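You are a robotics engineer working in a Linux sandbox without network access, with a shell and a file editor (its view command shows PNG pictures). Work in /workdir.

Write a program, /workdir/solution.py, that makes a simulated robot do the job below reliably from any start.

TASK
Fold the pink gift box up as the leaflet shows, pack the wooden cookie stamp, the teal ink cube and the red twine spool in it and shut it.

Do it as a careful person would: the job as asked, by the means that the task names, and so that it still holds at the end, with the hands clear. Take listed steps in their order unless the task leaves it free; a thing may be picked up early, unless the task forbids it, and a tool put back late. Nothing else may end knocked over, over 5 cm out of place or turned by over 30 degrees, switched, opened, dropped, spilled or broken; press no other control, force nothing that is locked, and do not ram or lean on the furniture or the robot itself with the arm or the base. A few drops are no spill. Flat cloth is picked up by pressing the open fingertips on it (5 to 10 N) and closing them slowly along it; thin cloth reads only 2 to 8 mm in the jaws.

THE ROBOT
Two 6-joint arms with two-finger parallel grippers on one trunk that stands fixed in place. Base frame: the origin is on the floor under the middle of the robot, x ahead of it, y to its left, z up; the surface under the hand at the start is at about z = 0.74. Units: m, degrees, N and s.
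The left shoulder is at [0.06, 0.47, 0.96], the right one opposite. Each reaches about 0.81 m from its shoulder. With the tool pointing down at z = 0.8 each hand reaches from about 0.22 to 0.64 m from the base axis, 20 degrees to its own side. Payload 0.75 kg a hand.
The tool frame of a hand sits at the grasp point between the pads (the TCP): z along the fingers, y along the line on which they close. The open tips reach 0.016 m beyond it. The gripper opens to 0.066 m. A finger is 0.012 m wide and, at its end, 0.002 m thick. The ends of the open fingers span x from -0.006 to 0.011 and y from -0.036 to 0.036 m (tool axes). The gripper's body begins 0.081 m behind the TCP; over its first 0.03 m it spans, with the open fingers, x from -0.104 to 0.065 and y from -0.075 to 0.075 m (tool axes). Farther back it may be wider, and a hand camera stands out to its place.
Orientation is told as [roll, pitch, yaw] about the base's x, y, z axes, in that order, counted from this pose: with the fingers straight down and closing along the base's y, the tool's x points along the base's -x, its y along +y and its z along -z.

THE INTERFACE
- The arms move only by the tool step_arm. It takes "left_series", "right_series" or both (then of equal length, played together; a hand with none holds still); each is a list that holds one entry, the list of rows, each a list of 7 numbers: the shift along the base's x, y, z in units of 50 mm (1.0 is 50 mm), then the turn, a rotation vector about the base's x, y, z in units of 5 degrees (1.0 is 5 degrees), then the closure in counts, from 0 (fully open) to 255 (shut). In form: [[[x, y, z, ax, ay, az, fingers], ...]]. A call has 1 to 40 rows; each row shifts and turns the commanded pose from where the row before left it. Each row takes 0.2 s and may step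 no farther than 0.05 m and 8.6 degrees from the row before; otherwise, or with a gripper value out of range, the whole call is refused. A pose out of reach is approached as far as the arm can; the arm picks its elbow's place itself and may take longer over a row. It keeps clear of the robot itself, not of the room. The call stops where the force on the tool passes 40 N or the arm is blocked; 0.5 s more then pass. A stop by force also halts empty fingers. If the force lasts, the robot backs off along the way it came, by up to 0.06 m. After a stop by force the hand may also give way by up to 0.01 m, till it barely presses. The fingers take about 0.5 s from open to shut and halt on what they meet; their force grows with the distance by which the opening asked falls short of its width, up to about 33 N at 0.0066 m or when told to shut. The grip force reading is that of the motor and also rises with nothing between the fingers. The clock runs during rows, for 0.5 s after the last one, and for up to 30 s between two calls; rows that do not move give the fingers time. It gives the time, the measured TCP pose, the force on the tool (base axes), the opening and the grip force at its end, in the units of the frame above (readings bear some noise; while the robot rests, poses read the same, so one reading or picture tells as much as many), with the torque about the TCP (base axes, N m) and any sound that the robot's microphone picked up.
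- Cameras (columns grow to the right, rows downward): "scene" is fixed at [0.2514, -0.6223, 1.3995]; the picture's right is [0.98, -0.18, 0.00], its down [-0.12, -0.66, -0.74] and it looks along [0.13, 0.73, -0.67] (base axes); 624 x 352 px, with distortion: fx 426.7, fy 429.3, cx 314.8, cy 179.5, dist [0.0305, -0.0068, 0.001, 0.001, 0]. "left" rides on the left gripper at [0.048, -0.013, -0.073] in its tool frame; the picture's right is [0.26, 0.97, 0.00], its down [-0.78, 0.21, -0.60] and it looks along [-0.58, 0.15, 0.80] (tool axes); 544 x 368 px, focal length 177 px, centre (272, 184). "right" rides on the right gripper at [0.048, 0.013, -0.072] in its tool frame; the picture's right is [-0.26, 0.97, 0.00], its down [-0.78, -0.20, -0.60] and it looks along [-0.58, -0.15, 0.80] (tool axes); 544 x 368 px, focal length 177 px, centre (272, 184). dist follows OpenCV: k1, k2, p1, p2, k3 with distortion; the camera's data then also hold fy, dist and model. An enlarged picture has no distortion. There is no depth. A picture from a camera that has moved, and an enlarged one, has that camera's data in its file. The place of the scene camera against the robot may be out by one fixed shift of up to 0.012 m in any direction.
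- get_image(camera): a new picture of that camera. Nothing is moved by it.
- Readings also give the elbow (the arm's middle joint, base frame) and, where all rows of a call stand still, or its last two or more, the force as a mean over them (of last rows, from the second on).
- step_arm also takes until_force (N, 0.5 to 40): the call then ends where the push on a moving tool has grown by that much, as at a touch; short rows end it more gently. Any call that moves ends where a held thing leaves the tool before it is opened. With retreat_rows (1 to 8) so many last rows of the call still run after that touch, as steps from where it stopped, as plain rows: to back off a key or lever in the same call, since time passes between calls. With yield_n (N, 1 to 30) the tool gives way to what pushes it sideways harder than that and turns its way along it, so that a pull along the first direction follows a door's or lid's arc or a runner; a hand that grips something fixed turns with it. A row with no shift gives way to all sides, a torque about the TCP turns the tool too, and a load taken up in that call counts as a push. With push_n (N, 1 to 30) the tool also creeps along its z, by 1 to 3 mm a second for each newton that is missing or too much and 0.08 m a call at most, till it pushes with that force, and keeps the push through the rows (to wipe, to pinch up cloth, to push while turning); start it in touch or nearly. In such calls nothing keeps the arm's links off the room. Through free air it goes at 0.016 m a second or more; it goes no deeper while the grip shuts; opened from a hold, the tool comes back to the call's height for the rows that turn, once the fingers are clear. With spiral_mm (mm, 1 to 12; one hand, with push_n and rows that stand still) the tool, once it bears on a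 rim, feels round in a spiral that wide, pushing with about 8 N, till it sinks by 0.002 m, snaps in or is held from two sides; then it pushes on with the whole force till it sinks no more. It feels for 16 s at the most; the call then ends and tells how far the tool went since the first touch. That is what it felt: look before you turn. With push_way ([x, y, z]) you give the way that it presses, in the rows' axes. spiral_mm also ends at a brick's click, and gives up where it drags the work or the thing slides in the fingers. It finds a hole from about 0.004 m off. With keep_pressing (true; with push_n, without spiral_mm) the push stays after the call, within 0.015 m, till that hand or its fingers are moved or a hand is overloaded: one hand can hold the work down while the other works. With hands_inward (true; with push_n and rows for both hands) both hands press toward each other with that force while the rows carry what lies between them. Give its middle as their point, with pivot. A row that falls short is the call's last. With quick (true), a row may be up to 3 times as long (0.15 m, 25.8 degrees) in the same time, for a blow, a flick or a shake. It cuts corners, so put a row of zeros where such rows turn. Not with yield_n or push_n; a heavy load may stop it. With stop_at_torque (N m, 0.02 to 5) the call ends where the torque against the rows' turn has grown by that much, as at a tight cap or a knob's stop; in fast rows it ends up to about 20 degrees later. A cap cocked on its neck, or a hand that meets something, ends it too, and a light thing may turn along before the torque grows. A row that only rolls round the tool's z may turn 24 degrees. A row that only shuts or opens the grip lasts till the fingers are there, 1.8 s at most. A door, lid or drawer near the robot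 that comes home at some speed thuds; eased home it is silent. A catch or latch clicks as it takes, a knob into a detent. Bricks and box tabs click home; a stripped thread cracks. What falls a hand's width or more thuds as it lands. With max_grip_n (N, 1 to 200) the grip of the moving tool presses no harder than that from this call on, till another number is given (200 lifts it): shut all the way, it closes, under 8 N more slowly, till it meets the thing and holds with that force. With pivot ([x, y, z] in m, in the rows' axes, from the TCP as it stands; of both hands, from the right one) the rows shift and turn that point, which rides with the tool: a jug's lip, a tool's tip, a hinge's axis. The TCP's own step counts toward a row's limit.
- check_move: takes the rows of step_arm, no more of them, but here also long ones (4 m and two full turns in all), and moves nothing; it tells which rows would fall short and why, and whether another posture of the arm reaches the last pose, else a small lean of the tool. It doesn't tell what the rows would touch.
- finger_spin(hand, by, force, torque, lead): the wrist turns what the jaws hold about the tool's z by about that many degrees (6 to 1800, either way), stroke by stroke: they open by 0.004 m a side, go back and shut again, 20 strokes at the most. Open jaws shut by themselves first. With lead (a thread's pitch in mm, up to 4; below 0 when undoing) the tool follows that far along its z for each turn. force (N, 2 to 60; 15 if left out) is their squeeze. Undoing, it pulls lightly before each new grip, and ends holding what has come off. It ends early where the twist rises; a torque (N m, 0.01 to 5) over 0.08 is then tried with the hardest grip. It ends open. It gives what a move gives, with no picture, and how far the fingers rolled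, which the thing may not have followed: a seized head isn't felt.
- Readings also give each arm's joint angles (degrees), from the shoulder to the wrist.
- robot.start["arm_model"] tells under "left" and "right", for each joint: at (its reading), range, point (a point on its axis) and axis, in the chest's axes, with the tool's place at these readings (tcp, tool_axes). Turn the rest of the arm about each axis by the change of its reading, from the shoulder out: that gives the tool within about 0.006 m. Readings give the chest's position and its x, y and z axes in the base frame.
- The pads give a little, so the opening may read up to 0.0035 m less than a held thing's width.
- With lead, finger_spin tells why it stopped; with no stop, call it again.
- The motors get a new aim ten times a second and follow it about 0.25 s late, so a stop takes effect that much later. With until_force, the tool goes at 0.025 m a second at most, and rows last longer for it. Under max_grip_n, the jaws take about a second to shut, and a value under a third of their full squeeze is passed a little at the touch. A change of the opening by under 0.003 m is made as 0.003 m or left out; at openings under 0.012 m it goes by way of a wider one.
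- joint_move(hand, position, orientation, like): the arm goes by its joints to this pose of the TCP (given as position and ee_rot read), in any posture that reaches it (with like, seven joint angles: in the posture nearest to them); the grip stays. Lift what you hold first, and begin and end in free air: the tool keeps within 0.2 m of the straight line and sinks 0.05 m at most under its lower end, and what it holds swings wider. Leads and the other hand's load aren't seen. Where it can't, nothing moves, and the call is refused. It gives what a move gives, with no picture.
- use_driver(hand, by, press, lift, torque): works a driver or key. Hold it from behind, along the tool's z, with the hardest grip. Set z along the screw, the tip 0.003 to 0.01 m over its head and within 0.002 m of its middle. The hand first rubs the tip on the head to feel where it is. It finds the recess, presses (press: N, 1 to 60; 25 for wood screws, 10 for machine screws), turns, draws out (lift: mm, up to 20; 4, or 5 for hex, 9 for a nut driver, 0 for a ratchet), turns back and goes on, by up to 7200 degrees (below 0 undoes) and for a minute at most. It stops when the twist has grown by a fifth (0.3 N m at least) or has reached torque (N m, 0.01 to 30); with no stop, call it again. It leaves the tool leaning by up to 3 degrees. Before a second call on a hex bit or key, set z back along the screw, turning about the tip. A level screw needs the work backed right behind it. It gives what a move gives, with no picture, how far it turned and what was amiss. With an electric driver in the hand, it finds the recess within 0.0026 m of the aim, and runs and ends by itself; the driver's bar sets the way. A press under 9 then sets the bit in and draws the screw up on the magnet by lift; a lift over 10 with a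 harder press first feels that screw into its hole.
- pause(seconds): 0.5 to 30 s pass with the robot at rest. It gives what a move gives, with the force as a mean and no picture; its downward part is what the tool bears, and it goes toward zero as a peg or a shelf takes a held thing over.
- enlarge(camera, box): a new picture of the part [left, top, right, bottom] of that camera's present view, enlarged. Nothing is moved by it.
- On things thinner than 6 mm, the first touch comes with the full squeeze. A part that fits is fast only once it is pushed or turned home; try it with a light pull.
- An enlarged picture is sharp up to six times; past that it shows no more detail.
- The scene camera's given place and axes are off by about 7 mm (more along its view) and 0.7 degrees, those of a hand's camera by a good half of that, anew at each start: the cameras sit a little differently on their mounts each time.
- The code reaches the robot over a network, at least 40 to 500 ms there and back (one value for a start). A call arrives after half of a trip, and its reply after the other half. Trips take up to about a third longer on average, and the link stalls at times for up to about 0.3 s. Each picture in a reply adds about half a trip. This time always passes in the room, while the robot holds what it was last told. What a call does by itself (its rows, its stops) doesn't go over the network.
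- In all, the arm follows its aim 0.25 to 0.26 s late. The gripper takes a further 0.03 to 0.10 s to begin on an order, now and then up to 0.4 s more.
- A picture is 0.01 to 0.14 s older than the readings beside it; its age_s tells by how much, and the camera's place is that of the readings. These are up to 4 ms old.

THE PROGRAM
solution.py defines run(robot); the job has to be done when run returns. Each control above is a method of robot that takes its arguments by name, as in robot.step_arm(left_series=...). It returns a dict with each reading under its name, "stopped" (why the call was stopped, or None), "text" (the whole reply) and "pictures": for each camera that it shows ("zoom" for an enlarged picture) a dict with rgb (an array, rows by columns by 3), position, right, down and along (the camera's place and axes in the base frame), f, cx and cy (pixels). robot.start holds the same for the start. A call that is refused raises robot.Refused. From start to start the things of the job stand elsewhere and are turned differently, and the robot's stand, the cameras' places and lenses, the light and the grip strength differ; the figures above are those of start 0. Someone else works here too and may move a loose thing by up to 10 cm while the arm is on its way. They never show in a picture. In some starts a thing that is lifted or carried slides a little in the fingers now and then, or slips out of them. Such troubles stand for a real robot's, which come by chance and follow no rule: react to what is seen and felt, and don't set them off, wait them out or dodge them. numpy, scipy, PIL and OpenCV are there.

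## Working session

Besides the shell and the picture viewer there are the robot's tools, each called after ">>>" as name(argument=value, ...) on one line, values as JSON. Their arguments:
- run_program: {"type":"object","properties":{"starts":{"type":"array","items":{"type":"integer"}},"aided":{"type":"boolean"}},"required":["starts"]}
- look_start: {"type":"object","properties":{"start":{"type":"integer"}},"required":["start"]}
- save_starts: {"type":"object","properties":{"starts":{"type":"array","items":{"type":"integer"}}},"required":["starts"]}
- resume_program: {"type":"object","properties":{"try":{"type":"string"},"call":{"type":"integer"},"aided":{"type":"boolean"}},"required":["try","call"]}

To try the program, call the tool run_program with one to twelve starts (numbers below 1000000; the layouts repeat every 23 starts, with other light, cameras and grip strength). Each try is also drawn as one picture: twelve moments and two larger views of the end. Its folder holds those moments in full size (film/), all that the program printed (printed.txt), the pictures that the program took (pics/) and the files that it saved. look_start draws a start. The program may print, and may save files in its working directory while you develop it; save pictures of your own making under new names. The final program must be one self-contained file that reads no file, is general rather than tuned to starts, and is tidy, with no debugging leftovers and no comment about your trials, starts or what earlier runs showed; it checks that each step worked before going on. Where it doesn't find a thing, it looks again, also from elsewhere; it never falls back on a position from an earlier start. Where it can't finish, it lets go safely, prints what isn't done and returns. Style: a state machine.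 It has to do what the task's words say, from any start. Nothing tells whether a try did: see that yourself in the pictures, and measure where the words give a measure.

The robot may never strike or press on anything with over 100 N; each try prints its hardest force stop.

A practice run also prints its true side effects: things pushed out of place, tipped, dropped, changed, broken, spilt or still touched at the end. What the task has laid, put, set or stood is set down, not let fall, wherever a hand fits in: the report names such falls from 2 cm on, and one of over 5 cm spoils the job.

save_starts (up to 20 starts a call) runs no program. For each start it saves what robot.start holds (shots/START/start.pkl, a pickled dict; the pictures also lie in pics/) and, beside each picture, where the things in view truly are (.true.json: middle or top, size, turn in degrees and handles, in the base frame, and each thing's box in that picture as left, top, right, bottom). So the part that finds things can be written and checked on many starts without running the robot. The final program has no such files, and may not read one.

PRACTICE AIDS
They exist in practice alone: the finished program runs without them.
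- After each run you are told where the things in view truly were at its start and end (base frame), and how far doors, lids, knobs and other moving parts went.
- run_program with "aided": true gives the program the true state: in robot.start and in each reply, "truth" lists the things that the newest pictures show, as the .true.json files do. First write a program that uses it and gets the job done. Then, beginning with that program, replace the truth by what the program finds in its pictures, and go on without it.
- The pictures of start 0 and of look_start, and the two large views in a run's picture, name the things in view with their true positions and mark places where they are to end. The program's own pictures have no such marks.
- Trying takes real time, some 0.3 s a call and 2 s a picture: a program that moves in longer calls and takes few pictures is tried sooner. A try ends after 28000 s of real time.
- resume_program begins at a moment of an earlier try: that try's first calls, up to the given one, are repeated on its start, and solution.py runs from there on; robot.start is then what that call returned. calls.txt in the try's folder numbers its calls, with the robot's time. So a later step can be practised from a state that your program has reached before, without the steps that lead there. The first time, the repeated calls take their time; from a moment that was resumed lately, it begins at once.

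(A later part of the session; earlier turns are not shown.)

>>> run_program(starts=[0,2,4,8,17,18], aided=true)

```text
start 0: the program ran to its end; ended at 1210 s after 530 calls; force stops 0; side effects: none; picture: runs/069_start0/film.png
truly, at the start (base frame, m): pink gift box middle [0.318, 0.237, 0.741], turned -115.0 degrees; wooden cookie stamp middle [0.461, -0.267, 0.753], turned 33.0 degrees; pink gift box inside top [0.322, 0.235, 0.743], turned -115.0 degrees; teal ink cube middle [0.42, -0.204, 0.753], turned 33.0 degrees; red twine spool middle [0.378, -0.142, 0.753], turned 33.0 degrees; narrow kit tray middle [0.42, -0.204, 0.745], turned 33.0 degrees; pink gift box right outer wall middle [0.265, 0.124, 0.741], turned to -0.0 degrees (shut 90.0, open 0.0); pink gift box right back ear middle [0.349, 0.094, 0.741], turned to 0.0 degrees (shut 90.0, open 0.0); pink gift box right wall top middle [0.25, 0.092, 0.741], turned to 0.0 degrees (shut 90.0, open 0.0); pink gift box back wall middle [0.4, 0.198, 0.741], turned to -0.0 degrees (shut 90.0, open 0.0); pink gift box right inner wall middle [0.235, 0.061, 0.741], turned to 0.0 degrees (shut 90.0, open 0.0); pink gift box right front ear middle [0.188, 0.17, 0.741], turned to -0.0 degrees (shut 90.0, open 0.0); pink gift box front wall middle [0.237, 0.275, 0.741], turned to 0.0 degrees (shut 90.0, open 0.0); pink gift box right lid wing middle [0.436, 0.065, 0.741], turned to 0.0 degrees (shut 90.0, open 0.0); pink gift box lid middle [0.48, 0.16, 0.741], turned to -0.0 degrees (shut 90.0, open 0.0); pink gift box left back ear middle [0.448, 0.304, 0.741], turned to 0.0 degrees (shut 90.0, open 0.0)
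truly, at the end (base frame, m): pink gift box middle [0.35, 0.29, 0.742], turned -154.0 degrees; wooden cookie stamp middle [0.461, -0.267, 0.753], turned 33.0 degrees; pink gift box inside top [0.351, 0.287, 0.743], turned -154.0 degrees; teal ink cube middle [0.42, -0.204, 0.753], turned 33.0 degrees; red twine spool middle [0.378, -0.142, 0.753], turned 33.0 degrees; pink gift box front wall middle [0.324, 0.343, 0.773], turned to 91.2 degrees (shut 90.0, open 0.0); pink gift box tuck flap middle [0.398, 0.189, 0.94], turned to 0.3 degrees (shut 90.0, open 0.0); pink gift box left inner wall middle [0.443, 0.335, 0.807], turned to 71.3 degrees (shut 90.0, open 0.0); pink gift box lid middle [0.389, 0.209, 0.858], turned to 0.1 degrees (shut 90.0, open 0.0); pink gift box left front ear middle [0.418, 0.359, 0.771], turned to 87.8 degrees (shut 90.0, open 0.0); pink gift box right front ear middle [0.217, 0.303, 0.772], turned to -23.8 degrees (shut 90.0, open 0.0); pink gift box left lid wing middle [0.484, 0.253, 0.858], turned to -3.4 degrees (shut 90.0, open 0.0); pink gift box right lid wing middle [0.294, 0.163, 0.859], turned to 1.4 degrees (shut 90.0, open 0.0); pink gift box left outer wall middle [0.452, 0.339, 0.766], turned to 51.0 degrees (shut 90.0, open 0.0); pink gift box back wall middle [0.379, 0.23, 0.772], turned to 74.7 degrees (shut 90.0, open 0.0); narrow kit tray middle [0.42, -0.204, 0.745], turned 33.0 degrees
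truly, parts that move: pink gift box right outer wall turns from 90 (shut) to 0 (open) degrees: -0 at the start, -3.9 to 2.6 on the way, 0.4 at the end; pink gift box right back ear turns from 90 (shut) to 0 (open) degrees: 0 at the start, 0 to 0.2 on the way, 0 at the end; pink gift box right wall top turns from 90 (shut) to 0 (open) degrees: 0 at the start, -0.2 to 8.8 on the way, 1 at the end; pink gift box back wall turns from 90 (shut) to 0 (open) degrees: -0 at the start, -0 to 92.3 on the way, 74.7 at the end; pink gift box right inner wall turns from 90 (shut) to 0 (open) degrees: 0 at the start, 0 to 2 on the way, 0.8 at the end; pink gift box right front ear turns from 90 (shut) to 0 (open) degrees: -0 at the start, -52.7 to 0.5 on the way, -23.8 at the end; pink gift box front wall turns from 90 (shut) to 0 (open) degrees: 0 at the start, 0 to 154.7 on the way, 91.2 at the end; pink gift box right lid wing turns from 90 (shut) to 0 (open) degrees: 0 at the start, -1.6 to 2.5 on the way, 1.4 at the end
73:-5 lid1:+5 chk 0.99/70
[194 440s] erect_front
     B=70 lid=4 |356 243 -61  ~ 0.97 err -1.0 -0.4 0.0  chk 0.97/302
     F=62 B=64 lid=9 |349 249 -60  ~ 0.94 err -0.1 0.1 0.0 
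[220 499s] set_front
     F=92 Lfe=-27 Rfe=-28 |348 250 -60  ~ 0.91 err 0.3 0.1 0.0 lid9:+4
     B=92 lid=-3 |348 255 -60 tilt1 ~ 0.98 err -0.1 -0.7 0.0 
[238 547s] fold_back_ear
     B=76 lid=12 |352 255 -33  ~ 0.99 err 1.0 -2.4 -0.5 
     B=91 lid=-1 |352 256 -33  ~ 0.98 err -0.3 0.9 0.1 B91:-3 lid-1:+4
     Lbe=90 |351 257 -33 tilt1 ~ 0.96 err -0.3 -2.4 0.2 
[259 597s] fold_front_ear
     F=87 Lfe=82 |350 258 -32 tilt1 ~ 0.91 err -1.1 -0.4 -0.1 
[270 626s] curl_side
     Lo=46 Lt=34 Li=2 |348 258 -32  ~ 0.96 err -2.4 -3.4 0.0 
[285 661s] square_walls
     B=88 |354 248 -62 tilt1 ~ 0.95 err -3.4 0.4 0.1 
     B=92 |354 254 -62 tilt1 ~ 0.95 err -2.9 0.1 0.9 B92:-6 lid-2:+8
     F=92 |355 255 -63 tilt1 ~ 0.85 err -0.8 -0.8 -0.4 
[307 711s] roll_side
  [326] row 3 (left hand): the held thing left the tool
     Lo=48 Lt=65 Li=45 |350 260 -62 tilt2 ~ 0.86 err 1.6 0.8 -0.4 
[336 771s] square_walls
     B=92 |351 267 -62 tilt1 ~ 0.99 err -3.2 -1.3 0.1 
     F=92 |352 268 -63 tilt1 ~ 0.75 err 0.8 0.1 -0.2 
[351 810s] roll_side
  [364] row 3 (left hand): the held thing left the tool
     Lo=49 Lt=65 Li=45 |349 271 -63 tilt2 ~ 0.92 err 2.3 1.1 -0.4 
[378 868s] square_walls
     B=82 lid=6 |339 254 -61 tilt1 ~ 0.90 err 0.3 -0.5 -0.1 
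     B=92 lid=-2 |339 260 -60 tilt1 ~ 0.88 err 0.5 1.2 0.1 
     F=92 |341 260 -61 tilt1 ~ 0.71 err 1.2 0.2 -0.4 
[396 912s] roll_side
  [410] row 3 (left hand): the held thing left the tool
     Lo=49 Lt=65 Li=45 |339 264 -61 tilt2 ~ 0.93 err 3.3 1.3 -0.4 lid-1:+4
[424 971s] square_walls
     B=92 |338 275 -60 tilt2 ~ 0.93 err -3.0 -1.8 0.4 lid-2:+3
     F=92 |341 274 -62 tilt2 ~ 0.73 err 1.6 0.3 -0.3 
[440 1012s] roll_side
  [447] row 5 (left hand): the held thing left the tool
  [461] row 3 (left hand): the held thing left the tool
     B=89 Lo=50 Lt=65 Li=45 |339 277 -62 tilt2 ~ 0.92 err 2.9 1.6 -0.4 lid0:+3
[471 1076s] square_walls
     B=79 lid=10 |339 255 -62 tilt2 ~ 0.94 err 1.5 0.4 0.1 
     B=92 lid=-2 |340 262 -61 tilt1 ~ 0.88 err 1.0 1.1 0.4 
     F=92 |341 262 -62 tilt2 ~ 0.84 err 1.1 0.0 -0.4 
[492 1124s] roll_side
  [502] row 3 (left hand): the held thing left the tool
     Lo=50 Lt=60 Li=50 |339 266 -62 tilt2 ~ 0.92 err 3.8 1.7 -0.3 lid-0:+4
[520 1182s] square_walls
Not done: the step square_walls and those after it.
[530 1210s] end, real 1919s

start 2: the program ran to its end; ended at 987 s after 487 calls; force stops 0; side effects: none; picture: runs/069_start2/film.png
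truly, at the start (base frame, m): pink gift box middle [0.321, 0.235, 0.741], turned -66.0 degrees; wooden cookie stamp middle [0.287, -0.069, 0.753], turned -177.0 degrees; pink gift box inside top [0.325, 0.236, 0.743], turned -66.0 degrees; teal ink cube middle [0.29, -0.143, 0.753], turned -177.0 degrees; red twine spool middle [0.293, -0.218, 0.753], turned -177.0 degrees; pink gift box lid middle [0.486, 0.307, 0.741], turned to -0.0 degrees (shut 90.0, open 0.0); pink gift box back wall middle [0.404, 0.271, 0.741], turned to -0.0 degrees (shut 90.0, open 0.0); pink gift box left lid wing middle [0.444, 0.404, 0.741], turned to 0.0 degrees (shut 90.0, open 0.0); pink gift box left back ear middle [0.356, 0.377, 0.741], turned to 0.0 degrees (shut 90.0, open 0.0); pink gift box tuck flap middle [0.564, 0.342, 0.741], turned to -0.0 degrees (shut 90.0, open 0.0); pink gift box right lid wing middle [0.529, 0.211, 0.741], turned to 0.0 degrees (shut 90.0, open 0.0); pink gift box right back ear middle [0.45, 0.164, 0.741], turned to 0.0 degrees (shut 90.0, open 0.0); pink gift box left outer wall middle [0.271, 0.349, 0.741], turned to -0.0 degrees (shut 90.0, open 0.0); pink gift box left wall top middle [0.257, 0.381, 0.741], turned to 0.0 degrees (shut 90.0, open 0.0); pink gift box right outer wall middle [0.372, 0.12, 0.741], turned to -0.0 degrees (shut 90.0, open 0.0); pink gift box left inner wall middle [0.243, 0.412, 0.741], turned to 0.0 degrees (shut 90.0, open 0.0)
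truly, at the end (base frame, m): pink gift box middle [0.348, 0.272, 0.742], turned -153.0 degrees; wooden cookie stamp middle [0.287, -0.069, 0.753], turned -177.0 degrees; pink gift box inside top [0.349, 0.268, 0.743], turned -153.0 degrees; teal ink cube middle [0.29, -0.143, 0.753], turned -177.0 degrees; red twine spool middle [0.293, -0.218, 0.753], turned -177.0 degrees; pink gift box front wall middle [0.321, 0.324, 0.773], turned to 91.3 degrees (shut 90.0, open 0.0); pink gift box left inner wall middle [0.44, 0.32, 0.808], turned to 71.2 degrees (shut 90.0, open 0.0); pink gift box tuck flap middle [0.399, 0.172, 0.94], turned to 0.1 degrees (shut 90.0, open 0.0); pink gift box left front ear middle [0.414, 0.342, 0.771], turned to 87.8 degrees (shut 90.0, open 0.0); pink gift box right front ear middle [0.215, 0.279, 0.772], turned to -19.8 degrees (shut 90.0, open 0.0); pink gift box lid middle [0.389, 0.192, 0.858], turned to 0.3 degrees (shut 90.0, open 0.0); pink gift box left lid wing middle [0.483, 0.239, 0.858], turned to -3.0 degrees (shut 90.0, open 0.0); pink gift box left outer wall middle [0.448, 0.324, 0.766], turned to 51.0 degrees (shut 90.0, open 0.0); pink gift box right lid wing middle [0.295, 0.144, 0.859], turned to 1.3 degrees (shut 90.0, open 0.0); narrow kit tray middle [0.29, -0.143, 0.745], turned -177.0 degrees; pink gift box back wall middle [0.378, 0.212, 0.772], turned to 74.8 degrees (shut 90.0, open 0.0)
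truly, parts that move: pink gift box lid turns from 90 (shut) to 0 (open) degrees: -0 at the start, -1.6 to 4.4 on the way, 0.3 at the end; pink gift box back wall turns from 90 (shut) to 0 (open) degrees: -0 at the start, -0 to 92.3 on the way, 74.8 at the end; pink gift box left lid wing turns from 90 (shut) to 0 (open) degrees: 0 at the start, -20.9 to 46.8 on the way, -3 at the end; pink gift box left back ear turns from 90 (shut) to 0 (open) degrees: 0 at the start, -1.9 to 157 on the way, 89.5 at the end; pink gift box tuck flap turns from 90 (shut) to 0 (open) degrees: -0 at the start, -0 to 0.1 on the way, 0.1 at the end; pink gift box right lid wing turns from 90 (shut) to 0 (open) degrees: 0 at the start, -0.2 to 3 on the way, 1.3 at the end; pink gift box right back ear turns from 90 (shut) to 0 (open) degrees: 0 at the start, -2 to 0.2 on the way, -0.9 at the end; pink gift box left outer wall turns from 90 (shut) to 0 (open) degrees: -0 at the start, -0.4 to 90.4 on the way, 51 at the end
 -62  ~ 0.99 err -0.4 -0.5 -0.2 F0:+4 chk 0.91/118
     F=8 B=74 |359 233 -63  ~ 0.95 err -0.6 1.3 0.3  chk 0.99/68
[141 284s] crease_front
     F=22 B=73 |358 233 -63  ~ 0.92 err -0.6 0.9 0.4 B73:-4 lid1:+5 chk 0.99/72
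[159 319s] erect_front
     B=73 |358 230 -62  ~ 0.92 err 0.5 -0.3 0.0 lid2:+4 chk 0.97/288
     F=63 |356 233 -62  ~ 0.96 err 0.8 0.6 -0.0 
[185 370s] set_front
     F=92 Lfe=-25 Rfe=-26 |356 233 -62  ~ 0.99 err 0.2 0.3 0.0 B72:-3 lid2:+3
     B=90 |356 233 -63  ~ 0.98 err -0.3 0.4 0.0 
[204 410s] fold_back_ear
     B=85 lid=4 |358 248 -32  ~ 0.96 err 0.4 0.1 0.0 
     Lbe=91 |356 248 -31  ~ 0.93 err -0.7 0.3 -0.1 
[221 449s] fold_front_ear
     F=85 Lfe=82 |356 248 -31  ~ 0.93 err -0.4 1.1 -0.2 
[232 477s] curl_side
     Lo=49 Lt=26 Li=2 |356 249 -31  ~ 0.99 err -0.7 -0.1 0.1 
[247 507s] square_walls
     B=87 |356 241 -63  ~ 0.95 err -1.6 0.9 0.0 
     B=92 lid=-1 |356 242 -63  ~ 0.88 err -4.3 2.8 -0.6 
     F=92 |357 242 -64  ~ 0.80 err -0.8 0.9 -0.1 
[269 553s] roll_side
     Lo=49 Lt=55 Li=55 |352 247 -63  ~ 0.94 err 1.1 1.8 -0.4 
[294 602s] square_walls
     B=92 |353 249 -63  ~ 0.87 err -5.0 4.9 -1.2 F91:+5 lid-1:+4
     F=92 |353 250 -64  ~ 0.73 err -0.4 1.1 -0.1 
[307 636s] roll_side
     Lo=52 Lt=55 Li=50 |350 254 -63  ~ 0.89 err 1.5 2.8 -0.1 lid-1:+3
[332 685s] square_walls
     B=92 |351 256 -64  ~ 0.98 err -1.7 1.2 -0.2 
     F=92 |352 256 -64  ~ 0.72 err -0.4 1.1 -0.0 
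[348 720s] roll_side
  [353] row 5 (left hand): the held thing left the tool
  [354] row 1 (left hand): the held thing left the tool
  [370] row 3 (left hand): the held thing left the tool
     Lo=49 Lt=60 Li=50 |349 261 -64  ~ 0.94 err 1.2 2.3 -0.2 
[379 776s] square_walls
     B=92 |349 264 -64  ~ 0.86 err -5.3 4.4 -1.2 F91:+4
     F=92 |350 265 -65  ~ 0.98 err -0.9 0.4 -0.1 
[395 812s] roll_side
  [415] row 1 (left hand): the held thing left the tool
     Lo=52 Lt=45 Li=60 Rfe=-22 |349 268 -65  ~ 0.89 err 0.7 2.0 -0.2 Rfe-22:-4
[424 865s] square_walls
     B=86 lid=3 Lt=38 Li=72 Rfe=-26 |349 249 -62 tilt1 ~ 0.91 err -4.1 -0.7 0.6 Lt38:+7 Li72:-12
     B=92 lid=-1 Lt=45 |349 249 -62 tilt1 ~ 0.97 err -2.0 -0.5 -0.1 Li72:-11
     F=92 |349 250 -62 tilt1 ~ 0.68 0.80 err -1.2 -0.5 -0.4 Li72:-11
[449 914s] roll_side
  [467] row 3 (left hand): the held thing left the tool
     Lo=48 Lt=50 Li=60 Rfe=-20 |349 253 -63 tilt1 ~ 0.84 err 1.0 1.8 -0.2 lid-0:+4 Rfe-20:-6
[477 964s] square_walls
Not done: the step square_walls and those after it.
[487 987s] end, real 1633s

start 4: the program ran to its end; ended at 1056 s after 533 calls; force stops 0; side effects: none; picture: runs/069_start4/film.png
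truly, at the start (base frame, m): pink gift box middle [0.305, 0.045, 0.741], turned -90.0 degrees; wooden cookie stamp middle [0.425, -0.234, 0.753], turned 170.0 degrees; pink gift box inside top [0.309, 0.045, 0.743], turned -90.0 degrees; teal ink cube middle [0.413, -0.308, 0.753], turned 170.0 degrees; red twine spool middle [0.4, -0.382, 0.753], turned 170.0 degrees; pink gift box right outer wall middle [0.305, -0.08, 0.741], turned to -0.0 degrees (shut 90.0, open 0.0); pink gift box front wall middle [0.214, 0.045, 0.741], turned to 0.0 degrees (shut 90.0, open 0.0); pink gift box right front ear middle [0.215, -0.071, 0.741], turned to -0.0 degrees (shut 90.0, open 0.0); pink gift box back wall middle [0.395, 0.045, 0.741], turned to -0.0 degrees (shut 90.0, open 0.0); pink gift box right wall top middle [0.304, -0.115, 0.741], turned to 0.0 degrees (shut 90.0, open 0.0); pink gift box right back ear middle [0.394, -0.072, 0.741], turned to 0.0 degrees (shut 90.0, open 0.0); pink gift box right inner wall middle [0.304, -0.149, 0.741], turned to 0.0 degrees (shut 90.0, open 0.0); pink gift box left outer wall middle [0.305, 0.17, 0.741], turned to -0.0 degrees (shut 90.0, open 0.0); pink gift box left front ear middle [0.216, 0.161, 0.741], turned to -0.0 degrees (shut 90.0, open 0.0); pink gift box left back ear middle [0.394, 0.161, 0.741], turned to 0.0 degrees (shut 90.0, open 0.0); pink gift box lid middle [0.484, 0.044, 0.741], turned to -0.0 degrees (shut 90.0, open 0.0)
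truly, at the end (base frame, m): pink gift box middle [0.352, 0.274, 0.741], turned -155.0 degrees; wooden cookie stamp middle [0.425, -0.234, 0.753], turned 170.0 degrees; pink gift box inside top [0.354, 0.27, 0.743], turned -155.0 degrees; teal ink cube middle [0.413, -0.308, 0.753], turned 170.0 degrees; red twine spool middle [0.4, -0.382, 0.753], turned 170.0 degrees; pink gift box front wall middle [0.328, 0.327, 0.773], turned to 90.6 degrees (shut 90.0, open 0.0); pink gift box tuck flap middle [0.398, 0.174, 0.941], turned to 0.3 degrees (shut 90.0, open 0.0); pink gift box left inner wall middle [0.447, 0.317, 0.808], turned to 71.4 degrees (shut 90.0, open 0.0); pink gift box lid middle [0.389, 0.193, 0.858], turned to 0.6 degrees (shut 90.0, open 0.0); pink gift box left front ear middle [0.422, 0.341, 0.771], turned to 87.3 degrees (shut 90.0, open 0.0); pink gift box right front ear middle [0.22, 0.289, 0.772], turned to -23.4 degrees (shut 90.0, open 0.0); pink gift box left lid wing middle [0.486, 0.236, 0.859], turned to -3.1 degrees (shut 90.0, open 0.0); narrow kit tray middle [0.413, -0.308, 0.745], turned 170.0 degrees; pink gift box right lid wing middle [0.293, 0.149, 0.859], turned to 1.3 degrees (shut 90.0, open 0.0); pink gift box left outer wall middle [0.455, 0.321, 0.766], turned to 50.8 degrees (shut 90.0, open 0.0); pink gift box back wall middle [0.38, 0.213, 0.772], turned to 75.3 degrees (shut 90.0, open 0.0)
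truly, parts that move: pink gift box right outer wall turns from 90 (shut) to 0 (open) degrees: -0 at the start, -4.4 to 2.4 on the way, 0.4 at the end; pink gift box front wall turns from 90 (shut) to 0 (open) degrees: 0 at the start, 0 to 153.1 on the way, 90.6 at the end; pink gift box right front ear turns from 90 (shut) to 0 (open) degrees: -0 at the start, -46.9 to 1.2 on the way, -23.4 at the end; pink gift box back wall turns from 90 (shut) to 0 (open) degrees: -0 at the start, -0 to 93 on the way, 75.3 at the end; pink gift box right wall top turns from 90 (shut) to 0 (open) degrees: 0 at the start, -0.3 to 1.3 on the way, 1 at the end; pink gift box right back ear turns from 90 (shut) to 0 (open) degrees: 0 at the start, -1.2 to 0.3 on the way, -1.2 at the end; pink gift box right inner wall turns from 90 (shut) to 0 (open) degrees: 0 at the start, 0 to 2.2 on the way, 1.1 at the end; pink gift box left outer wall turns from 90 (shut) to 0 (open) degrees: -0 at the start, -2.7 to 91 on the way, 50.8 at the end
[237 472s] fold_back_ear
     B=84 lid=5 |359 250 -32  ~ 0.93 err 2.1 -1.6 -0.7 
     Lbe=89 |359 250 -32  ~ 0.97 err 0.1 1.2 0.0 lid6:-3 Lbe89:+4
[254 511s] fold_front_ear
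     F=87 B=82 Lfe=79 |358 249 -32  ~ 0.94 err -0.7 0.5 -0.1 Lbe89:+4
[265 537s] curl_side
     F=83 Lbe=92 Lo=49 Lt=25 Li=1 |358 251 -31  ~ 0.98 err -1.4 0.1 0.2 
[280 568s] square_walls
     B=89 lid=1 Lt=23 |355 240 -62 tilt1 ~ 0.89 err -2.2 -0.3 0.0 
     B=92 |356 243 -62  ~ 0.95 err -2.0 0.1 -0.3 
     F=92 Lt=25 |357 243 -63  ~ 0.91 err -0.7 0.3 -0.1 
[299 610s] roll_side
  [314] row 3 (left hand): the held thing left the tool
  [320] row 3 (left hand): the held thing left the tool
     Lo=52 Lt=60 Li=72 |352 248 -62 tilt1 ~ 0.92 err 2.3 2.9 -0.2 Li72:-26
[330 665s] square_walls
     B=92 Li=45 Rw=3 |353 256 -62 tilt1 ~ 0.85 err 1.6 2.5 0.1 Rw3:-3
     F=92 |355 256 -63 tilt1 ~ 0.84 err 2.1 1.5 -0.2 
[345 699s] roll_side
  [356] row 3 (left hand): the held thing left the tool
  [362] row 3 (left hand): the held thing left the tool
  [368] row 3 (left hand): the held thing left the tool
     B=88 Lo=49 Lt=65 Li=72 |354 260 -63 tilt1 ~ 0.94 err 1.7 2.6 -0.2 Li72:-27
[378 755s] square_walls
     B=92 Li=45 |355 268 -63 tilt1 ~ 0.86 err 0.6 2.6 0.1 
     F=92 |357 268 -64 tilt1 ~ 0.87 err 1.2 0.8 -0.2 
[393 789s] roll_side
  [404] row 3 (left hand): the held thing left the tool
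  [410] row 3 (left hand): the held thing left the tool
  [416] row 3 (left hand): the held thing left the tool
     Lo=49 Lt=65 Li=72 |356 271 -64 tilt2 ~ 0.91 err 2.4 2.9 -0.2 lid0:+4 Li72:-27
[426 846s] square_walls
     B=86 lid=4 Lbe=89 Li=45 |345 247 -62 tilt2 ~ 0.94 err -0.9 0.2 -0.1 Lbe89:+4
     B=92 lid=-1 Lbe=92 |346 251 -62 tilt1 ~ 0.98 err -3.5 -1.2 0.6 lid-1:+5
     F=92 Rw=0 |347 252 -63 tilt1 ~ 0.84 err 2.8 1.3 -0.2 
[446 887s] roll_side
  [457] row 3 (left hand): the held thing left the tool
  [467] row 3 (left hand): the held thing left the tool
     Lo=45 Lt=60 Li=72 |345 256 -62 tilt2 ~ 0.93 err 0.7 1.6 -0.4 Li72:-17
[477 942s] square_walls
     B=92 Lt=38 |345 262 -62 tilt1 ~ 0.94 err -5.8 -2.4 0.0 Lt38:+22 Li72:-17
     F=92 Lt=60 Li=55 |348 262 -63 tilt2 ~ 0.89 err 1.5 1.0 -0.3 
[492 978s] roll_side
  [503] row 3 (left hand): the held thing left the tool
  [513] row 3 (left hand): the held thing left the tool
     Lo=34 Lt=80 Li=72 |345 266 -63 tilt2 ~ 0.84 err -1.5 0.4 -0.3 Li72:-27
[523 1032s] square_walls
Not done: the step square_walls and those after it.
[533 1056s] end, real 1715s

start 8: the program ran to its end; ended at 558 s after 304 calls; force stops 5, the hardest at 40 N; side effects: none; picture: runs/069_start8/film.png
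truly, at the start (base frame, m): pink gift box middle [0.331, -0.007, 0.741], turned -65.0 degrees; wooden cookie stamp middle [0.293, -0.263, 0.753], turned -124.0 degrees; pink gift box inside top [0.334, -0.005, 0.743], turned -65.0 degrees; teal ink cube middle [0.356, -0.305, 0.753], turned -124.0 degrees; red twine spool middle [0.418, -0.346, 0.753], turned -124.0 degrees; pink gift box back wall middle [0.413, 0.032, 0.741], turned to -0.0 degrees (shut 90.0, open 0.0); pink gift box left outer wall middle [0.278, 0.107, 0.741], turned to -0.0 degrees (shut 90.0, open 0.0); pink gift box left back ear middle [0.362, 0.136, 0.741], turned to 0.0 degrees (shut 90.0, open 0.0); pink gift box front wall middle [0.249, -0.045, 0.741], turned to 0.0 degrees (shut 90.0, open 0.0); pink gift box right outer wall middle [0.383, -0.12, 0.741], turned to -0.0 degrees (shut 90.0, open 0.0); pink gift box left wall top middle [0.263, 0.138, 0.741], turned to 0.0 degrees (shut 90.0, open 0.0); pink gift box right back ear middle [0.46, -0.074, 0.741], turned to 0.0 degrees (shut 90.0, open 0.0); pink gift box lid middle [0.493, 0.069, 0.741], turned to -0.0 degrees (shut 90.0, open 0.0); pink gift box left front ear middle [0.201, 0.061, 0.741], turned to -0.0 degrees (shut 90.0, open 0.0); pink gift box left lid wing middle [0.45, 0.165, 0.741], turned to 0.0 degrees (shut 90.0, open 0.0); pink gift box right front ear middle [0.299, -0.149, 0.741], turned to -0.0 degrees (shut 90.0, open 0.0)
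truly, at the end (base frame, m): pink gift box middle [0.345, 0.252, 0.741], turned -155.0 degrees; wooden cookie stamp middle [0.293, -0.263, 0.753], turned -124.0 degrees; pink gift box inside top [0.346, 0.248, 0.743], turned -155.0 degrees; teal ink cube middle [0.356, -0.305, 0.753], turned -124.0 degrees; red twine spool middle [0.418, -0.346, 0.753], turned -124.0 degrees; pink gift box front wall middle [0.307, 0.331, 0.754], turned to 23.1 degrees (shut 90.0, open 0.0); narrow kit tray middle [0.356, -0.305, 0.745], turned -124.0 degrees; pink gift box left front ear middle [0.412, 0.38, 0.754], turned to 0.6 degrees (shut 90.0, open 0.0); pink gift box right front ear middle [0.202, 0.28, 0.754], turned to 0.4 degrees (shut 90.0, open 0.0); pink gift box lid middle [0.396, 0.145, 0.845], turned to 16.5 degrees (shut 90.0, open 0.0); pink gift box tuck flap middle [0.409, 0.117, 0.924], turned to 0.1 degrees (shut 90.0, open 0.0); pink gift box left outer wall middle [0.457, 0.306, 0.742], turned to 0.0 degrees (shut 90.0, open 0.0); pink gift box left lid wing middle [0.491, 0.189, 0.845], turned to -2.6 degrees (shut 90.0, open 0.0); pink gift box left wall top middle [0.489, 0.321, 0.742], turned to -0.1 degrees (shut 90.0, open 0.0); pink gift box back wall middle [0.378, 0.181, 0.766], turned to 52.1 degrees (shut 90.0, open 0.0); pink gift box right outer wall middle [0.232, 0.198, 0.742], turned to 0.5 degrees (shut 90.0, open 0.0)
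truly, parts that move: pink gift box back wall turns from 90 (shut) to 0 (open) degrees: -0 at the start, -0 to 75.9 on the way, 52.1 at the end; pink gift box left outer wall turns from 90 (shut) to 0 (open) degrees: -0 at the start, -0.7 to 0.9 on the way, 0 at the end; pink gift box left back ear turns from 90 (shut) to 0 (open) degrees: 0 at the start, 0 to 0.2 on the way, 0.1 at the end; pink gift box front wall turns from 90 (shut) to 0 (open) degrees: 0 at the start, 0 to 49.8 on the way, 23.1 at the end; pink gift box right outer wall turns from 90 (shut) to 0 (open) degrees: -0 at the start, -3.1 to 3.9 on the way, 0.5 at the end; pink gift box left wall top turns from 90 (shut) to 0 (open) degrees: 0 at the start, -0.1 to 0.3 on the way, -0.1 at the end; pink gift box right back ear turns from 90 (shut) to 0 (open) degrees: 0 at the start, 0 to 1 on the way, 0.3 at the end; pink gift box lid turns from 90 (shut) to 0 (open) degrees: -0 at the start, -0.1 to 33.7 on the way, 16.5 at the end
[0 0s] find_box
[6 3s] calibrate
  calib 14 misfit 0.24 [[-1.1, -0.3, 0.1, 2.3, -1.6, -2.1], [0.4, -0.1, -0.1, -0.5, -2.2, 1.8]]
  gauge [8.43 0.37]
[56 106s] find_items
     cube 1.18 [ 365. -305.] err 0 0 yaw 1 tilt0
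     spool 1.04 [ 428. -344.] err 1 1 yaw -26 tilt0
     stamp 1.25 [ 301. -261.] err -0 2 yaw 1 tilt0
[60 118s] lay_out
     B=-0 |318 153 15  ~ 1.00 err -0.7 -0.4 0.3  chk 0.98/262
[73 141s] lay_out
[73 141s] crease_wing
     Lw=0 |315 154 15  ~ 0.97 err -0.5 -1.6 0.1  chk 0.88/242
[91 179s] lay_out
[91 179s] crease_wing
  [105] row 4 (left hand): the held thing left the tool
     Lw=10 |311 145 9  ~ 0.98 err -0.3 -1.7 0.2  chk 0.88/240
[114 220s] raise_back
     B=64 lid=10 Lw=-3 |286 226 -2  ~ 0.98 err -1.1 -1.1 0.0  chk 0.88/214
[141 283s] crease_front
     B=64 |351 251 -63  ~ 0.98 err -0.4 -0.2 0.1  chk 0.95/124
     F=12 B=63 |352 249 -63  ~ 0.95 err -2.0 -0.2 0.4  chk 1.00/72
[176 350s] crease_front
     F=26 B=61 |353 245 -63  ~ 0.95 err -1.9 -0.5 0.4  chk 1.00/75
[195 384s] erect_front
  cost 1.9 right ['lid'] post 0.01 (d0.50 pitch39 slack21) stand/cam@0:-4
     B=48 lid=23 |322 262 -60 tilt2 ~ 0.73 err 8.5 -4.8 -3.9 lid23:-9 chk 0.99/271
  [217] row 8 (left hand): the force on the tool passed its limit at 40 N (the readings are from a
erect_front: a hand was stopped on its way
     F=19 B=40 lid=30 Ro=3 |324 268 -63 tilt3 ~ 0.66 0.75 err 2.1 0.8 -0.6 B40:+7 lid30:-10 Ro3:-3
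[229 441s] erect_front
  [235] row 10 (left hand): the force on the tool passed its limit at 40 N (the readings are from 
erect_front: a hand was stopped on its way
     B=38 |321 269 -64 tilt4 ~ 0.70 err 6.1 3.8 -0.5 lid32:-6 Ro4:-4
[244 465s] erect_front
  [252] row 11 (left hand): the force on the tool passed its limit at 40 N (the readings are from 
erect_front: a hand was stopped on its way
     F=16 B=38 lid=34 |317 269 -63 tilt3 ~ 0.75 err 0.6 6.1 -3.3 lid34:-6 Ro3:-3
[261 491s] erect_front
  [268] row 11 (left hand): the force on the tool passed its limit at 40 N (the readings are from 
erect_front: a hand was stopped on its way
     B=38 |314 269 -62 tilt3 ~ 0.94 err -4.5 5.5 0.1 B38:-10 lid34:-5
[277 515s] erect_front
  [285] row 12 (left hand): the force on the tool passed its limit at 40 N (the readings are from 
erect_front: a hand was stopped on its way
     B=39 |314 268 -62 tilt2 ~ 0.98 err -2.6 3.4 0.2 B39:-12
[294 539s] erect_front
Not done: the step erect_front and those after it.
[304 558s] end, real 722s

start 17: the program ran to its end; ended at 1092 s after 560 calls; force stops 1, the hardest at 40 N; side effects: none; picture: runs/069_start17/film.png
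truly, at the start (base frame, m): pink gift box middle [0.363, 0.222, 0.741], turned -112.0 degrees; wooden cookie stamp middle [0.566, -0.043, 0.753], turned -151.0 degrees; pink gift box inside top [0.366, 0.221, 0.743], turned -112.0 degrees; teal ink cube middle [0.602, -0.109, 0.753], turned -151.0 degrees; red twine spool middle [0.638, -0.175, 0.753], turned -151.0 degrees; pink gift box left outer wall middle [0.409, 0.338, 0.741], turned to -0.0 degrees (shut 90.0, open 0.0); pink gift box back wall middle [0.447, 0.189, 0.741], turned to -0.0 degrees (shut 90.0, open 0.0); pink gift box left back ear middle [0.488, 0.297, 0.741], turned to 0.0 degrees (shut 90.0, open 0.0); pink gift box front wall middle [0.279, 0.256, 0.741], turned to 0.0 degrees (shut 90.0, open 0.0); pink gift box left wall top middle [0.422, 0.371, 0.741], turned to 0.0 degrees (shut 90.0, open 0.0); pink gift box left front ear middle [0.323, 0.363, 0.741], turned to -0.0 degrees (shut 90.0, open 0.0); pink gift box left inner wall middle [0.434, 0.403, 0.741], turned to 0.0 degrees (shut 90.0, open 0.0); pink gift box right outer wall middle [0.316, 0.106, 0.741], turned to -0.0 degrees (shut 90.0, open 0.0); pink gift box lid middle [0.529, 0.156, 0.741], turned to -0.0 degrees (shut 90.0, open 0.0); pink gift box left lid wing middle [0.569, 0.254, 0.741], turned to 0.0 degrees (shut 90.0, open 0.0); pink gift box right back ear middle [0.403, 0.081, 0.741], turned to 0.0 degrees (shut 90.0, open 0.0)
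truly, at the end (base frame, m): pink gift box middle [0.335, 0.279, 0.741], turned -156.0 degrees; wooden cookie stamp middle [0.566, -0.043, 0.753], turned -151.0 degrees; pink gift box inside top [0.337, 0.275, 0.743], turned -156.0 degrees; teal ink cube middle [0.602, -0.109, 0.753], turned -151.0 degrees; red twine spool middle [0.638, -0.175, 0.753], turned -151.0 degrees; pink gift box tuck flap middle [0.377, 0.186, 0.943], turned to 0.1 degrees (shut 90.0, open 0.0); pink gift box front wall middle [0.311, 0.332, 0.773], turned to 90.9 degrees (shut 90.0, open 0.0); pink gift box left inner wall middle [0.428, 0.321, 0.805], turned to 71.3 degrees (shut 90.0, open 0.0); pink gift box lid middle [0.371, 0.201, 0.859], turned to 4.7 degrees (shut 90.0, open 0.0); pink gift box left front ear middle [0.405, 0.346, 0.771], turned to 87.6 degrees (shut 90.0, open 0.0); pink gift box left lid wing middle [0.467, 0.243, 0.859], turned to -2.8 degrees (shut 90.0, open 0.0); pink gift box right front ear middle [0.203, 0.296, 0.772], turned to -26.6 degrees (shut 90.0, open 0.0); pink gift box left outer wall middle [0.438, 0.326, 0.766], turned to 51.3 degrees (shut 90.0, open 0.0); pink gift box right lid wing middle [0.275, 0.157, 0.86], turned to 1.3 degrees (shut 90.0, open 0.0); pink gift box back wall middle [0.363, 0.218, 0.772], turned to 74.8 degrees (shut 90.0, open 0.0); pink gift box right outer wall middle [0.221, 0.227, 0.742], turned to 0.4 degrees (shut 90.0, open 0.0)
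truly, parts that move: pink gift box left outer wall turns from 90 (shut) to 0 (open) degrees: -0 at the start, -3.8 to 92.6 on the way, 51.3 at the end; pink gift box back wall turns from 90 (shut) to 0 (open) degrees: -0 at the start, -0.1 to 92.3 on the way, 74.8 at the end; pink gift box left back ear turns from 90 (shut) to 0 (open) degrees: 0 at the start, 0 to 155.9 on the way, 89.4 at the end; pink gift box front wall turns from 90 (shut) to 0 (open) degrees: 0 at the start, 0 to 154.4 on the way, 90.9 at the end; pink gift box left wall top turns from 90 (shut) to 0 (open) degrees: 0 at the start, -0.4 to 77.6 on the way, 43.1 at the end; pink gift box left front ear turns from 90 (shut) to 0 (open) degrees: -0 at the start, -51.6 to 138 on the way, 87.6 at the end; pink gift box left inner wall turns from 90 (shut) to 0 (open) degrees: 0 at the start, 0 to 119.4 on the way, 71.3 at the end; pink gift box right outer wall turns from 90 (shut) to 0 (open) degrees: -0 at the start, -14.1 to 2.4 on the way, 0.4 at the end
0.9 -0.3 
[279 558s] square_walls
     B=79 |350 248 -62  ~ 0.92 err -2.0 1.4 -0.2 
     B=92 lid=-0 |349 252 -62  ~ 0.97 err -1.2 0.8 -0.0 
     F=88 |351 253 -63  ~ 0.98 err 0.1 1.1 0.1 
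[301 602s] roll_side
  [314] row 3 (left hand): the held thing left the tool
  [320] row 3 (left hand): the held thing left the tool
  [321] row 1 (left hand): the held thing left the tool
     B=87 lid=4 Lo=48 Lt=65 Li=45 |346 261 -63 tilt1 ~ 0.87 err 1.2 1.5 -0.1 
[332 660s] square_walls
     B=92 lid=-1 |347 267 -63  ~ 0.97 err -6.9 3.6 -0.9 F87:+3
     F=92 |348 268 -63  ~ 0.89 err 0.2 0.9 -0.0 
[345 693s] roll_side
  [356] row 3 (left hand): the held thing left the tool
     B=88 lid=2 Lo=47 Lt=65 Li=45 |346 274 -63 tilt1 ~ 0.85 err 1.8 1.5 -0.2 
[374 745s] square_walls
     B=71 lid=19 Lt=43 Li=71 Rw=4 |340 260 -61 tilt1 ~ 0.60 0.74 err 3.1 3.5 -0.1 B71:+9 lid19:-11 Lt43:+22 Li71:-26 Rw4:-4
     B=92 lid=-1 Lt=65 |342 270 -61 tilt1 ~ 0.92 err -2.3 0.1 -0.5 Li71:-26 Rw3:-3
     F=92 Li=45 |344 270 -62 tilt1 ~ 0.87 err 0.0 1.0 -0.1 
[399 795s] roll_side
  [406] row 5 (left hand): the held thing left the tool
  [421] row 1 (left hand): the held thing left the tool
     B=88 lid=2 Lo=47 Lt=65 Li=45 |341 273 -62 tilt1 ~ 0.85 err 1.3 1.4 -0.2 
[430 850s] square_walls
     B=70 lid=19 Lt=43 Li=71 |339 262 -62 tilt1 ~ 0.58 0.74 err 3.3 4.0 -0.0 B70:+10 lid19:-13 Lt43:+22 Li71:-26 Rw3:-3
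     B=92 lid=-1 Lt=65 |341 272 -61 tilt1 ~ 0.90 err -2.3 0.1 -0.4 Li71:-26
     F=92 Li=45 |343 272 -62 tilt1 ~ 0.87 err -0.1 1.6 -0.2 
[455 899s] roll_side
  [466] row 3 (left hand): the held thing left the tool
  [467] row 1 (left hand): the held thing left the tool
  [474] row 3 (left hand): the held thing left the tool
  [475] row 1 (left hand): the held thing left the tool
  [482] row 3 (left hand): the held thing left the tool
     B=90 Lo=48 Lt=65 Li=45 |339 276 -62 tilt1 ~ 0.92 err 1.5 1.5 -0.2 
[492 961s] square_walls
     B=72 lid=18 Lt=43 Li=71 |341 261 -62 tilt1 ~ 0.59 0.54 0.95 err 0.5 1.6 0.0 Lt43:+22 Li71:-26 Rw3:-3
     B=92 lid=-1 Lt=65 |342 268 -61 tilt1 ~ 0.97 err 0.1 1.0 -0.1 Li71:-26 Rw3:-3
     F=92 Li=45 |344 268 -63 tilt1 ~ 0.88 err -0.2 1.3 -0.1 
[519 1013s] roll_side
  [526] row 5 (left hand): the held thing left the tool
  [540] row 3 (left hand): the held thing left the tool
     B=89 lid=2 Lo=48 Lt=65 Li=45 |342 271 -63 tilt1 ~ 0.86 err 2.1 1.7 -0.2 lid2:+4
[550 1068s] square_walls
Not done: the step square_walls and those after it.
[560 1092s] end, real 1766s

start 18: the program ran to its end; ended at 1068 s after 463 calls; force stops 2, the hardest at 46 N; side effects: none; picture: runs/069_start18/film.png
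truly, at the start (base frame, m): pink gift box middle [0.351, 0.095, 0.741], turned -51.0 degrees; wooden cookie stamp middle [0.299, -0.249, 0.753], turned -143.0 degrees; pink gift box inside top [0.355, 0.098, 0.743], turned -51.0 degrees; teal ink cube middle [0.343, -0.31, 0.753], turned -143.0 degrees; red twine spool middle [0.388, -0.37, 0.753], turned -143.0 degrees; narrow kit tray middle [0.343, -0.31, 0.745], turned -143.0 degrees; pink gift box front wall middle [0.281, 0.039, 0.741], turned to 0.0 degrees (shut 90.0, open 0.0); pink gift box right front ear middle [0.354, -0.051, 0.741], turned to -0.0 degrees (shut 90.0, open 0.0); pink gift box right outer wall middle [0.429, -0.002, 0.741], turned to -0.0 degrees (shut 90.0, open 0.0); pink gift box left front ear middle [0.209, 0.131, 0.741], turned to -0.0 degrees (shut 90.0, open 0.0); pink gift box right wall top middle [0.451, -0.03, 0.741], turned to 0.0 degrees (shut 90.0, open 0.0); pink gift box left outer wall middle [0.273, 0.193, 0.741], turned to -0.0 degrees (shut 90.0, open 0.0); pink gift box right inner wall middle [0.473, -0.056, 0.741], turned to 0.0 degrees (shut 90.0, open 0.0); pink gift box back wall middle [0.422, 0.152, 0.741], turned to -0.0 degrees (shut 90.0, open 0.0); pink gift box right back ear middle [0.494, 0.06, 0.741], turned to 0.0 degrees (shut 90.0, open 0.0); pink gift box left wall top middle [0.252, 0.22, 0.741], turned to 0.0 degrees (shut 90.0, open 0.0)
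truly, at the end (base frame, m): pink gift box middle [0.366, 0.29, 0.742], turned -156.0 degrees; wooden cookie stamp middle [0.299, -0.249, 0.753], turned -143.0 degrees; pink gift box inside top [0.368, 0.287, 0.743], turned -156.0 degrees; teal ink cube middle [0.343, -0.31, 0.753], turned -143.0 degrees; red twine spool middle [0.388, -0.37, 0.753], turned -143.0 degrees; pink gift box front wall middle [0.342, 0.344, 0.773], turned to 91.1 degrees (shut 90.0, open 0.0); pink gift box tuck flap middle [0.408, 0.195, 0.942], turned to 1.0 degrees (shut 90.0, open 0.0); pink gift box right front ear middle [0.234, 0.309, 0.772], turned to -26.1 degrees (shut 90.0, open 0.0); narrow kit tray middle [0.343, -0.31, 0.745], turned -143.0 degrees; pink gift box lid middle [0.401, 0.212, 0.859], turned to 0.2 degrees (shut 90.0, open 0.0); pink gift box left inner wall middle [0.461, 0.332, 0.808], turned to 71.2 degrees (shut 90.0, open 0.0); pink gift box left front ear middle [0.436, 0.356, 0.771], turned to 87.7 degrees (shut 90.0, open 0.0); pink gift box right lid wing middle [0.304, 0.17, 0.86], turned to 1.4 degrees (shut 90.0, open 0.0); pink gift box left lid wing middle [0.498, 0.253, 0.859], turned to -2.9 degrees (shut 90.0, open 0.0); pink gift box left outer wall middle [0.47, 0.336, 0.766], turned to 50.7 degrees (shut 90.0, open 0.0); pink gift box left back ear middle [0.464, 0.29, 0.777], turned to 90.4 degrees (shut 90.0, open 0.0)
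truly, parts that move: pink gift box front wall turns from 90 (shut) to 0 (open) degrees: 0 at the start, 0 to 154.2 on the way, 91.1 at the end; pink gift box right front ear turns from 90 (shut) to 0 (open) degrees: -0 at the start, -50.8 to 1.4 on the way, -26.1 at the end; pink gift box right outer wall turns from 90 (shut) to 0 (open) degrees: -0 at the start, -1 to 2.4 on the way, 0.4 at the end; pink gift box left front ear turns from 90 (shut) to 0 (open) degrees: -0 at the start, -50.8 to 138.7 on the way, 87.7 at the end; pink gift box right wall top turns from 90 (shut) to 0 (open) degrees: 0 at the start, -0.3 to 1.3 on the way, 1 at the end; pink gift box left outer wall turns from 90 (shut) to 0 (open) degrees: -0 at the start, -2.7 to 91 on the way, 50.7 at the end; pink gift box right inner wall turns from 90 (shut) to 0 (open) degrees: 0 at the start, 0 to 1.3 on the way, 1.1 at the end; pink gift box back wall turns from 90 (shut) to 0 (open) degrees: -0 at the start, -0.1 to 92.6 on the way, 76.9 at the end
=-2 |351 242 -62  ~ 0.98 err -0.4 -0.0 0.3 Rfe-26:-5
[204 473s] fold_back_ear
     B=84 lid=4 |360 250 -33  ~ 0.99 err -1.0 -0.2 0.1 Rfe-26:-5
     Lbe=90 |360 250 -33  ~ 0.94 err -1.9 -0.6 0.1 Rfe-26:-5
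[218 513s] fold_front_ear
     F=87 B=81 lid=7 Lfe=79 |359 250 -33  ~ 0.95 err -1.4 0.2 0.1 Rfe-26:-5
[226 539s] curl_side
     F=84 Lo=50 Lt=21 Li=1 |358 251 -32  ~ 0.98 err -2.9 0.2 0.3 Rfe-26:-5
[241 574s] square_walls
     B=88 lid=2 |359 237 -63 tilt1 ~ 0.81 err -2.4 0.5 0.4 B88:-6 lid2:+5 Rfe-26:-5
     B=92 lid=-2 |359 242 -62  ~ 0.87 err -3.8 3.1 -0.6 lid-2:+3 Rfe-26:-5
     F=92 |360 243 -63 tilt1 ~ 0.89 err -1.5 -0.7 0.2 Rfe-26:-5
[263 625s] roll_side
  [270] row 5 (left hand): the held thing left the tool
  [280] row 3 (left hand): the held thing left the tool
     Lo=52 Lt=60 Li=45 |358 245 -63  ~ 0.90 err 0.8 2.0 -0.0 Rfe-26:-5
[294 688s] square_walls
     B=92 Rw=3 |359 253 -62 tilt1 ~ 0.90 err -4.8 4.1 -1.0 F91:+4 Rfe-26:-5
     F=92 |360 253 -63 tilt1 ~ 0.78 err -0.5 -0.5 -0.2 Rfe-26:-5
[310 729s] roll_side
  [321] row 3 (left hand): the held thing left the tool
  [331] row 3 (left hand): the held thing left the tool
  [333] row 1 (left hand): the held thing left the tool
     B=88 lid=2 Lo=48 Lt=65 Li=45 |359 256 -63 tilt1 ~ 0.90 err 1.2 1.9 -0.2 lid2:+4 Rfe-26:-5
[342 794s] square_walls
     B=92 lid=-1 |360 264 -63 tilt1 ~ 1.00 err -1.9 1.1 1.6 Rfe-26:-5
     F=92 |362 264 -64 tilt1 ~ 0.77 err 0.8 0.5 -0.0 Rfe-26:-5
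[358 834s] roll_side
  [369] row 3 (left hand): the held thing left the tool
  [375] row 3 (left hand): the held thing left the tool
  [381] row 3 (left hand): the held thing left the tool
     Lo=21 Lt=50 Li=45 |362 265 -65 tilt2 ~ 0.79 err -3.1 -0.1 -0.1 Rfe-26:-5
[391 900s] square_walls
     B=92 Li=72 |363 269 -64 tilt1 ~ 0.57 0.52 0.61 err -11.8 -4.0 0.4 Li72:-27 Rfe-26:-5
     F=92 Li=45 |365 268 -66 tilt1 ~ 0.74 err -2.7 -1.5 -0.1 Rfe-26:-5
[412 951s] roll_side
  [417] row 2 (left hand): the force on the tool passed its limit at 43 N (the readings are from a
roll_side: a hand was stopped on its way
     Li=72 |365 269 -66 tilt1 ~ 0.63 0.56 0.64 err -4.0 -0.4 0.0 Li72:-27 Rfe-26:-5
[432 997s] roll_side
  [438] row 30 (left hand): the force on the tool passed its limit at 46 N (the readings are from 
roll_side: a hand was stopped on its way
     B=92 |366 270 -66 tilt1 ~ 0.65 0.60 0.67 err -2.8 -0.3 -0.2 Li72:-27 Rfe-26:-5
[453 1041s] roll_side
Not done: the step roll_side and those after it.
[463 1068s] end, real 1729s
```

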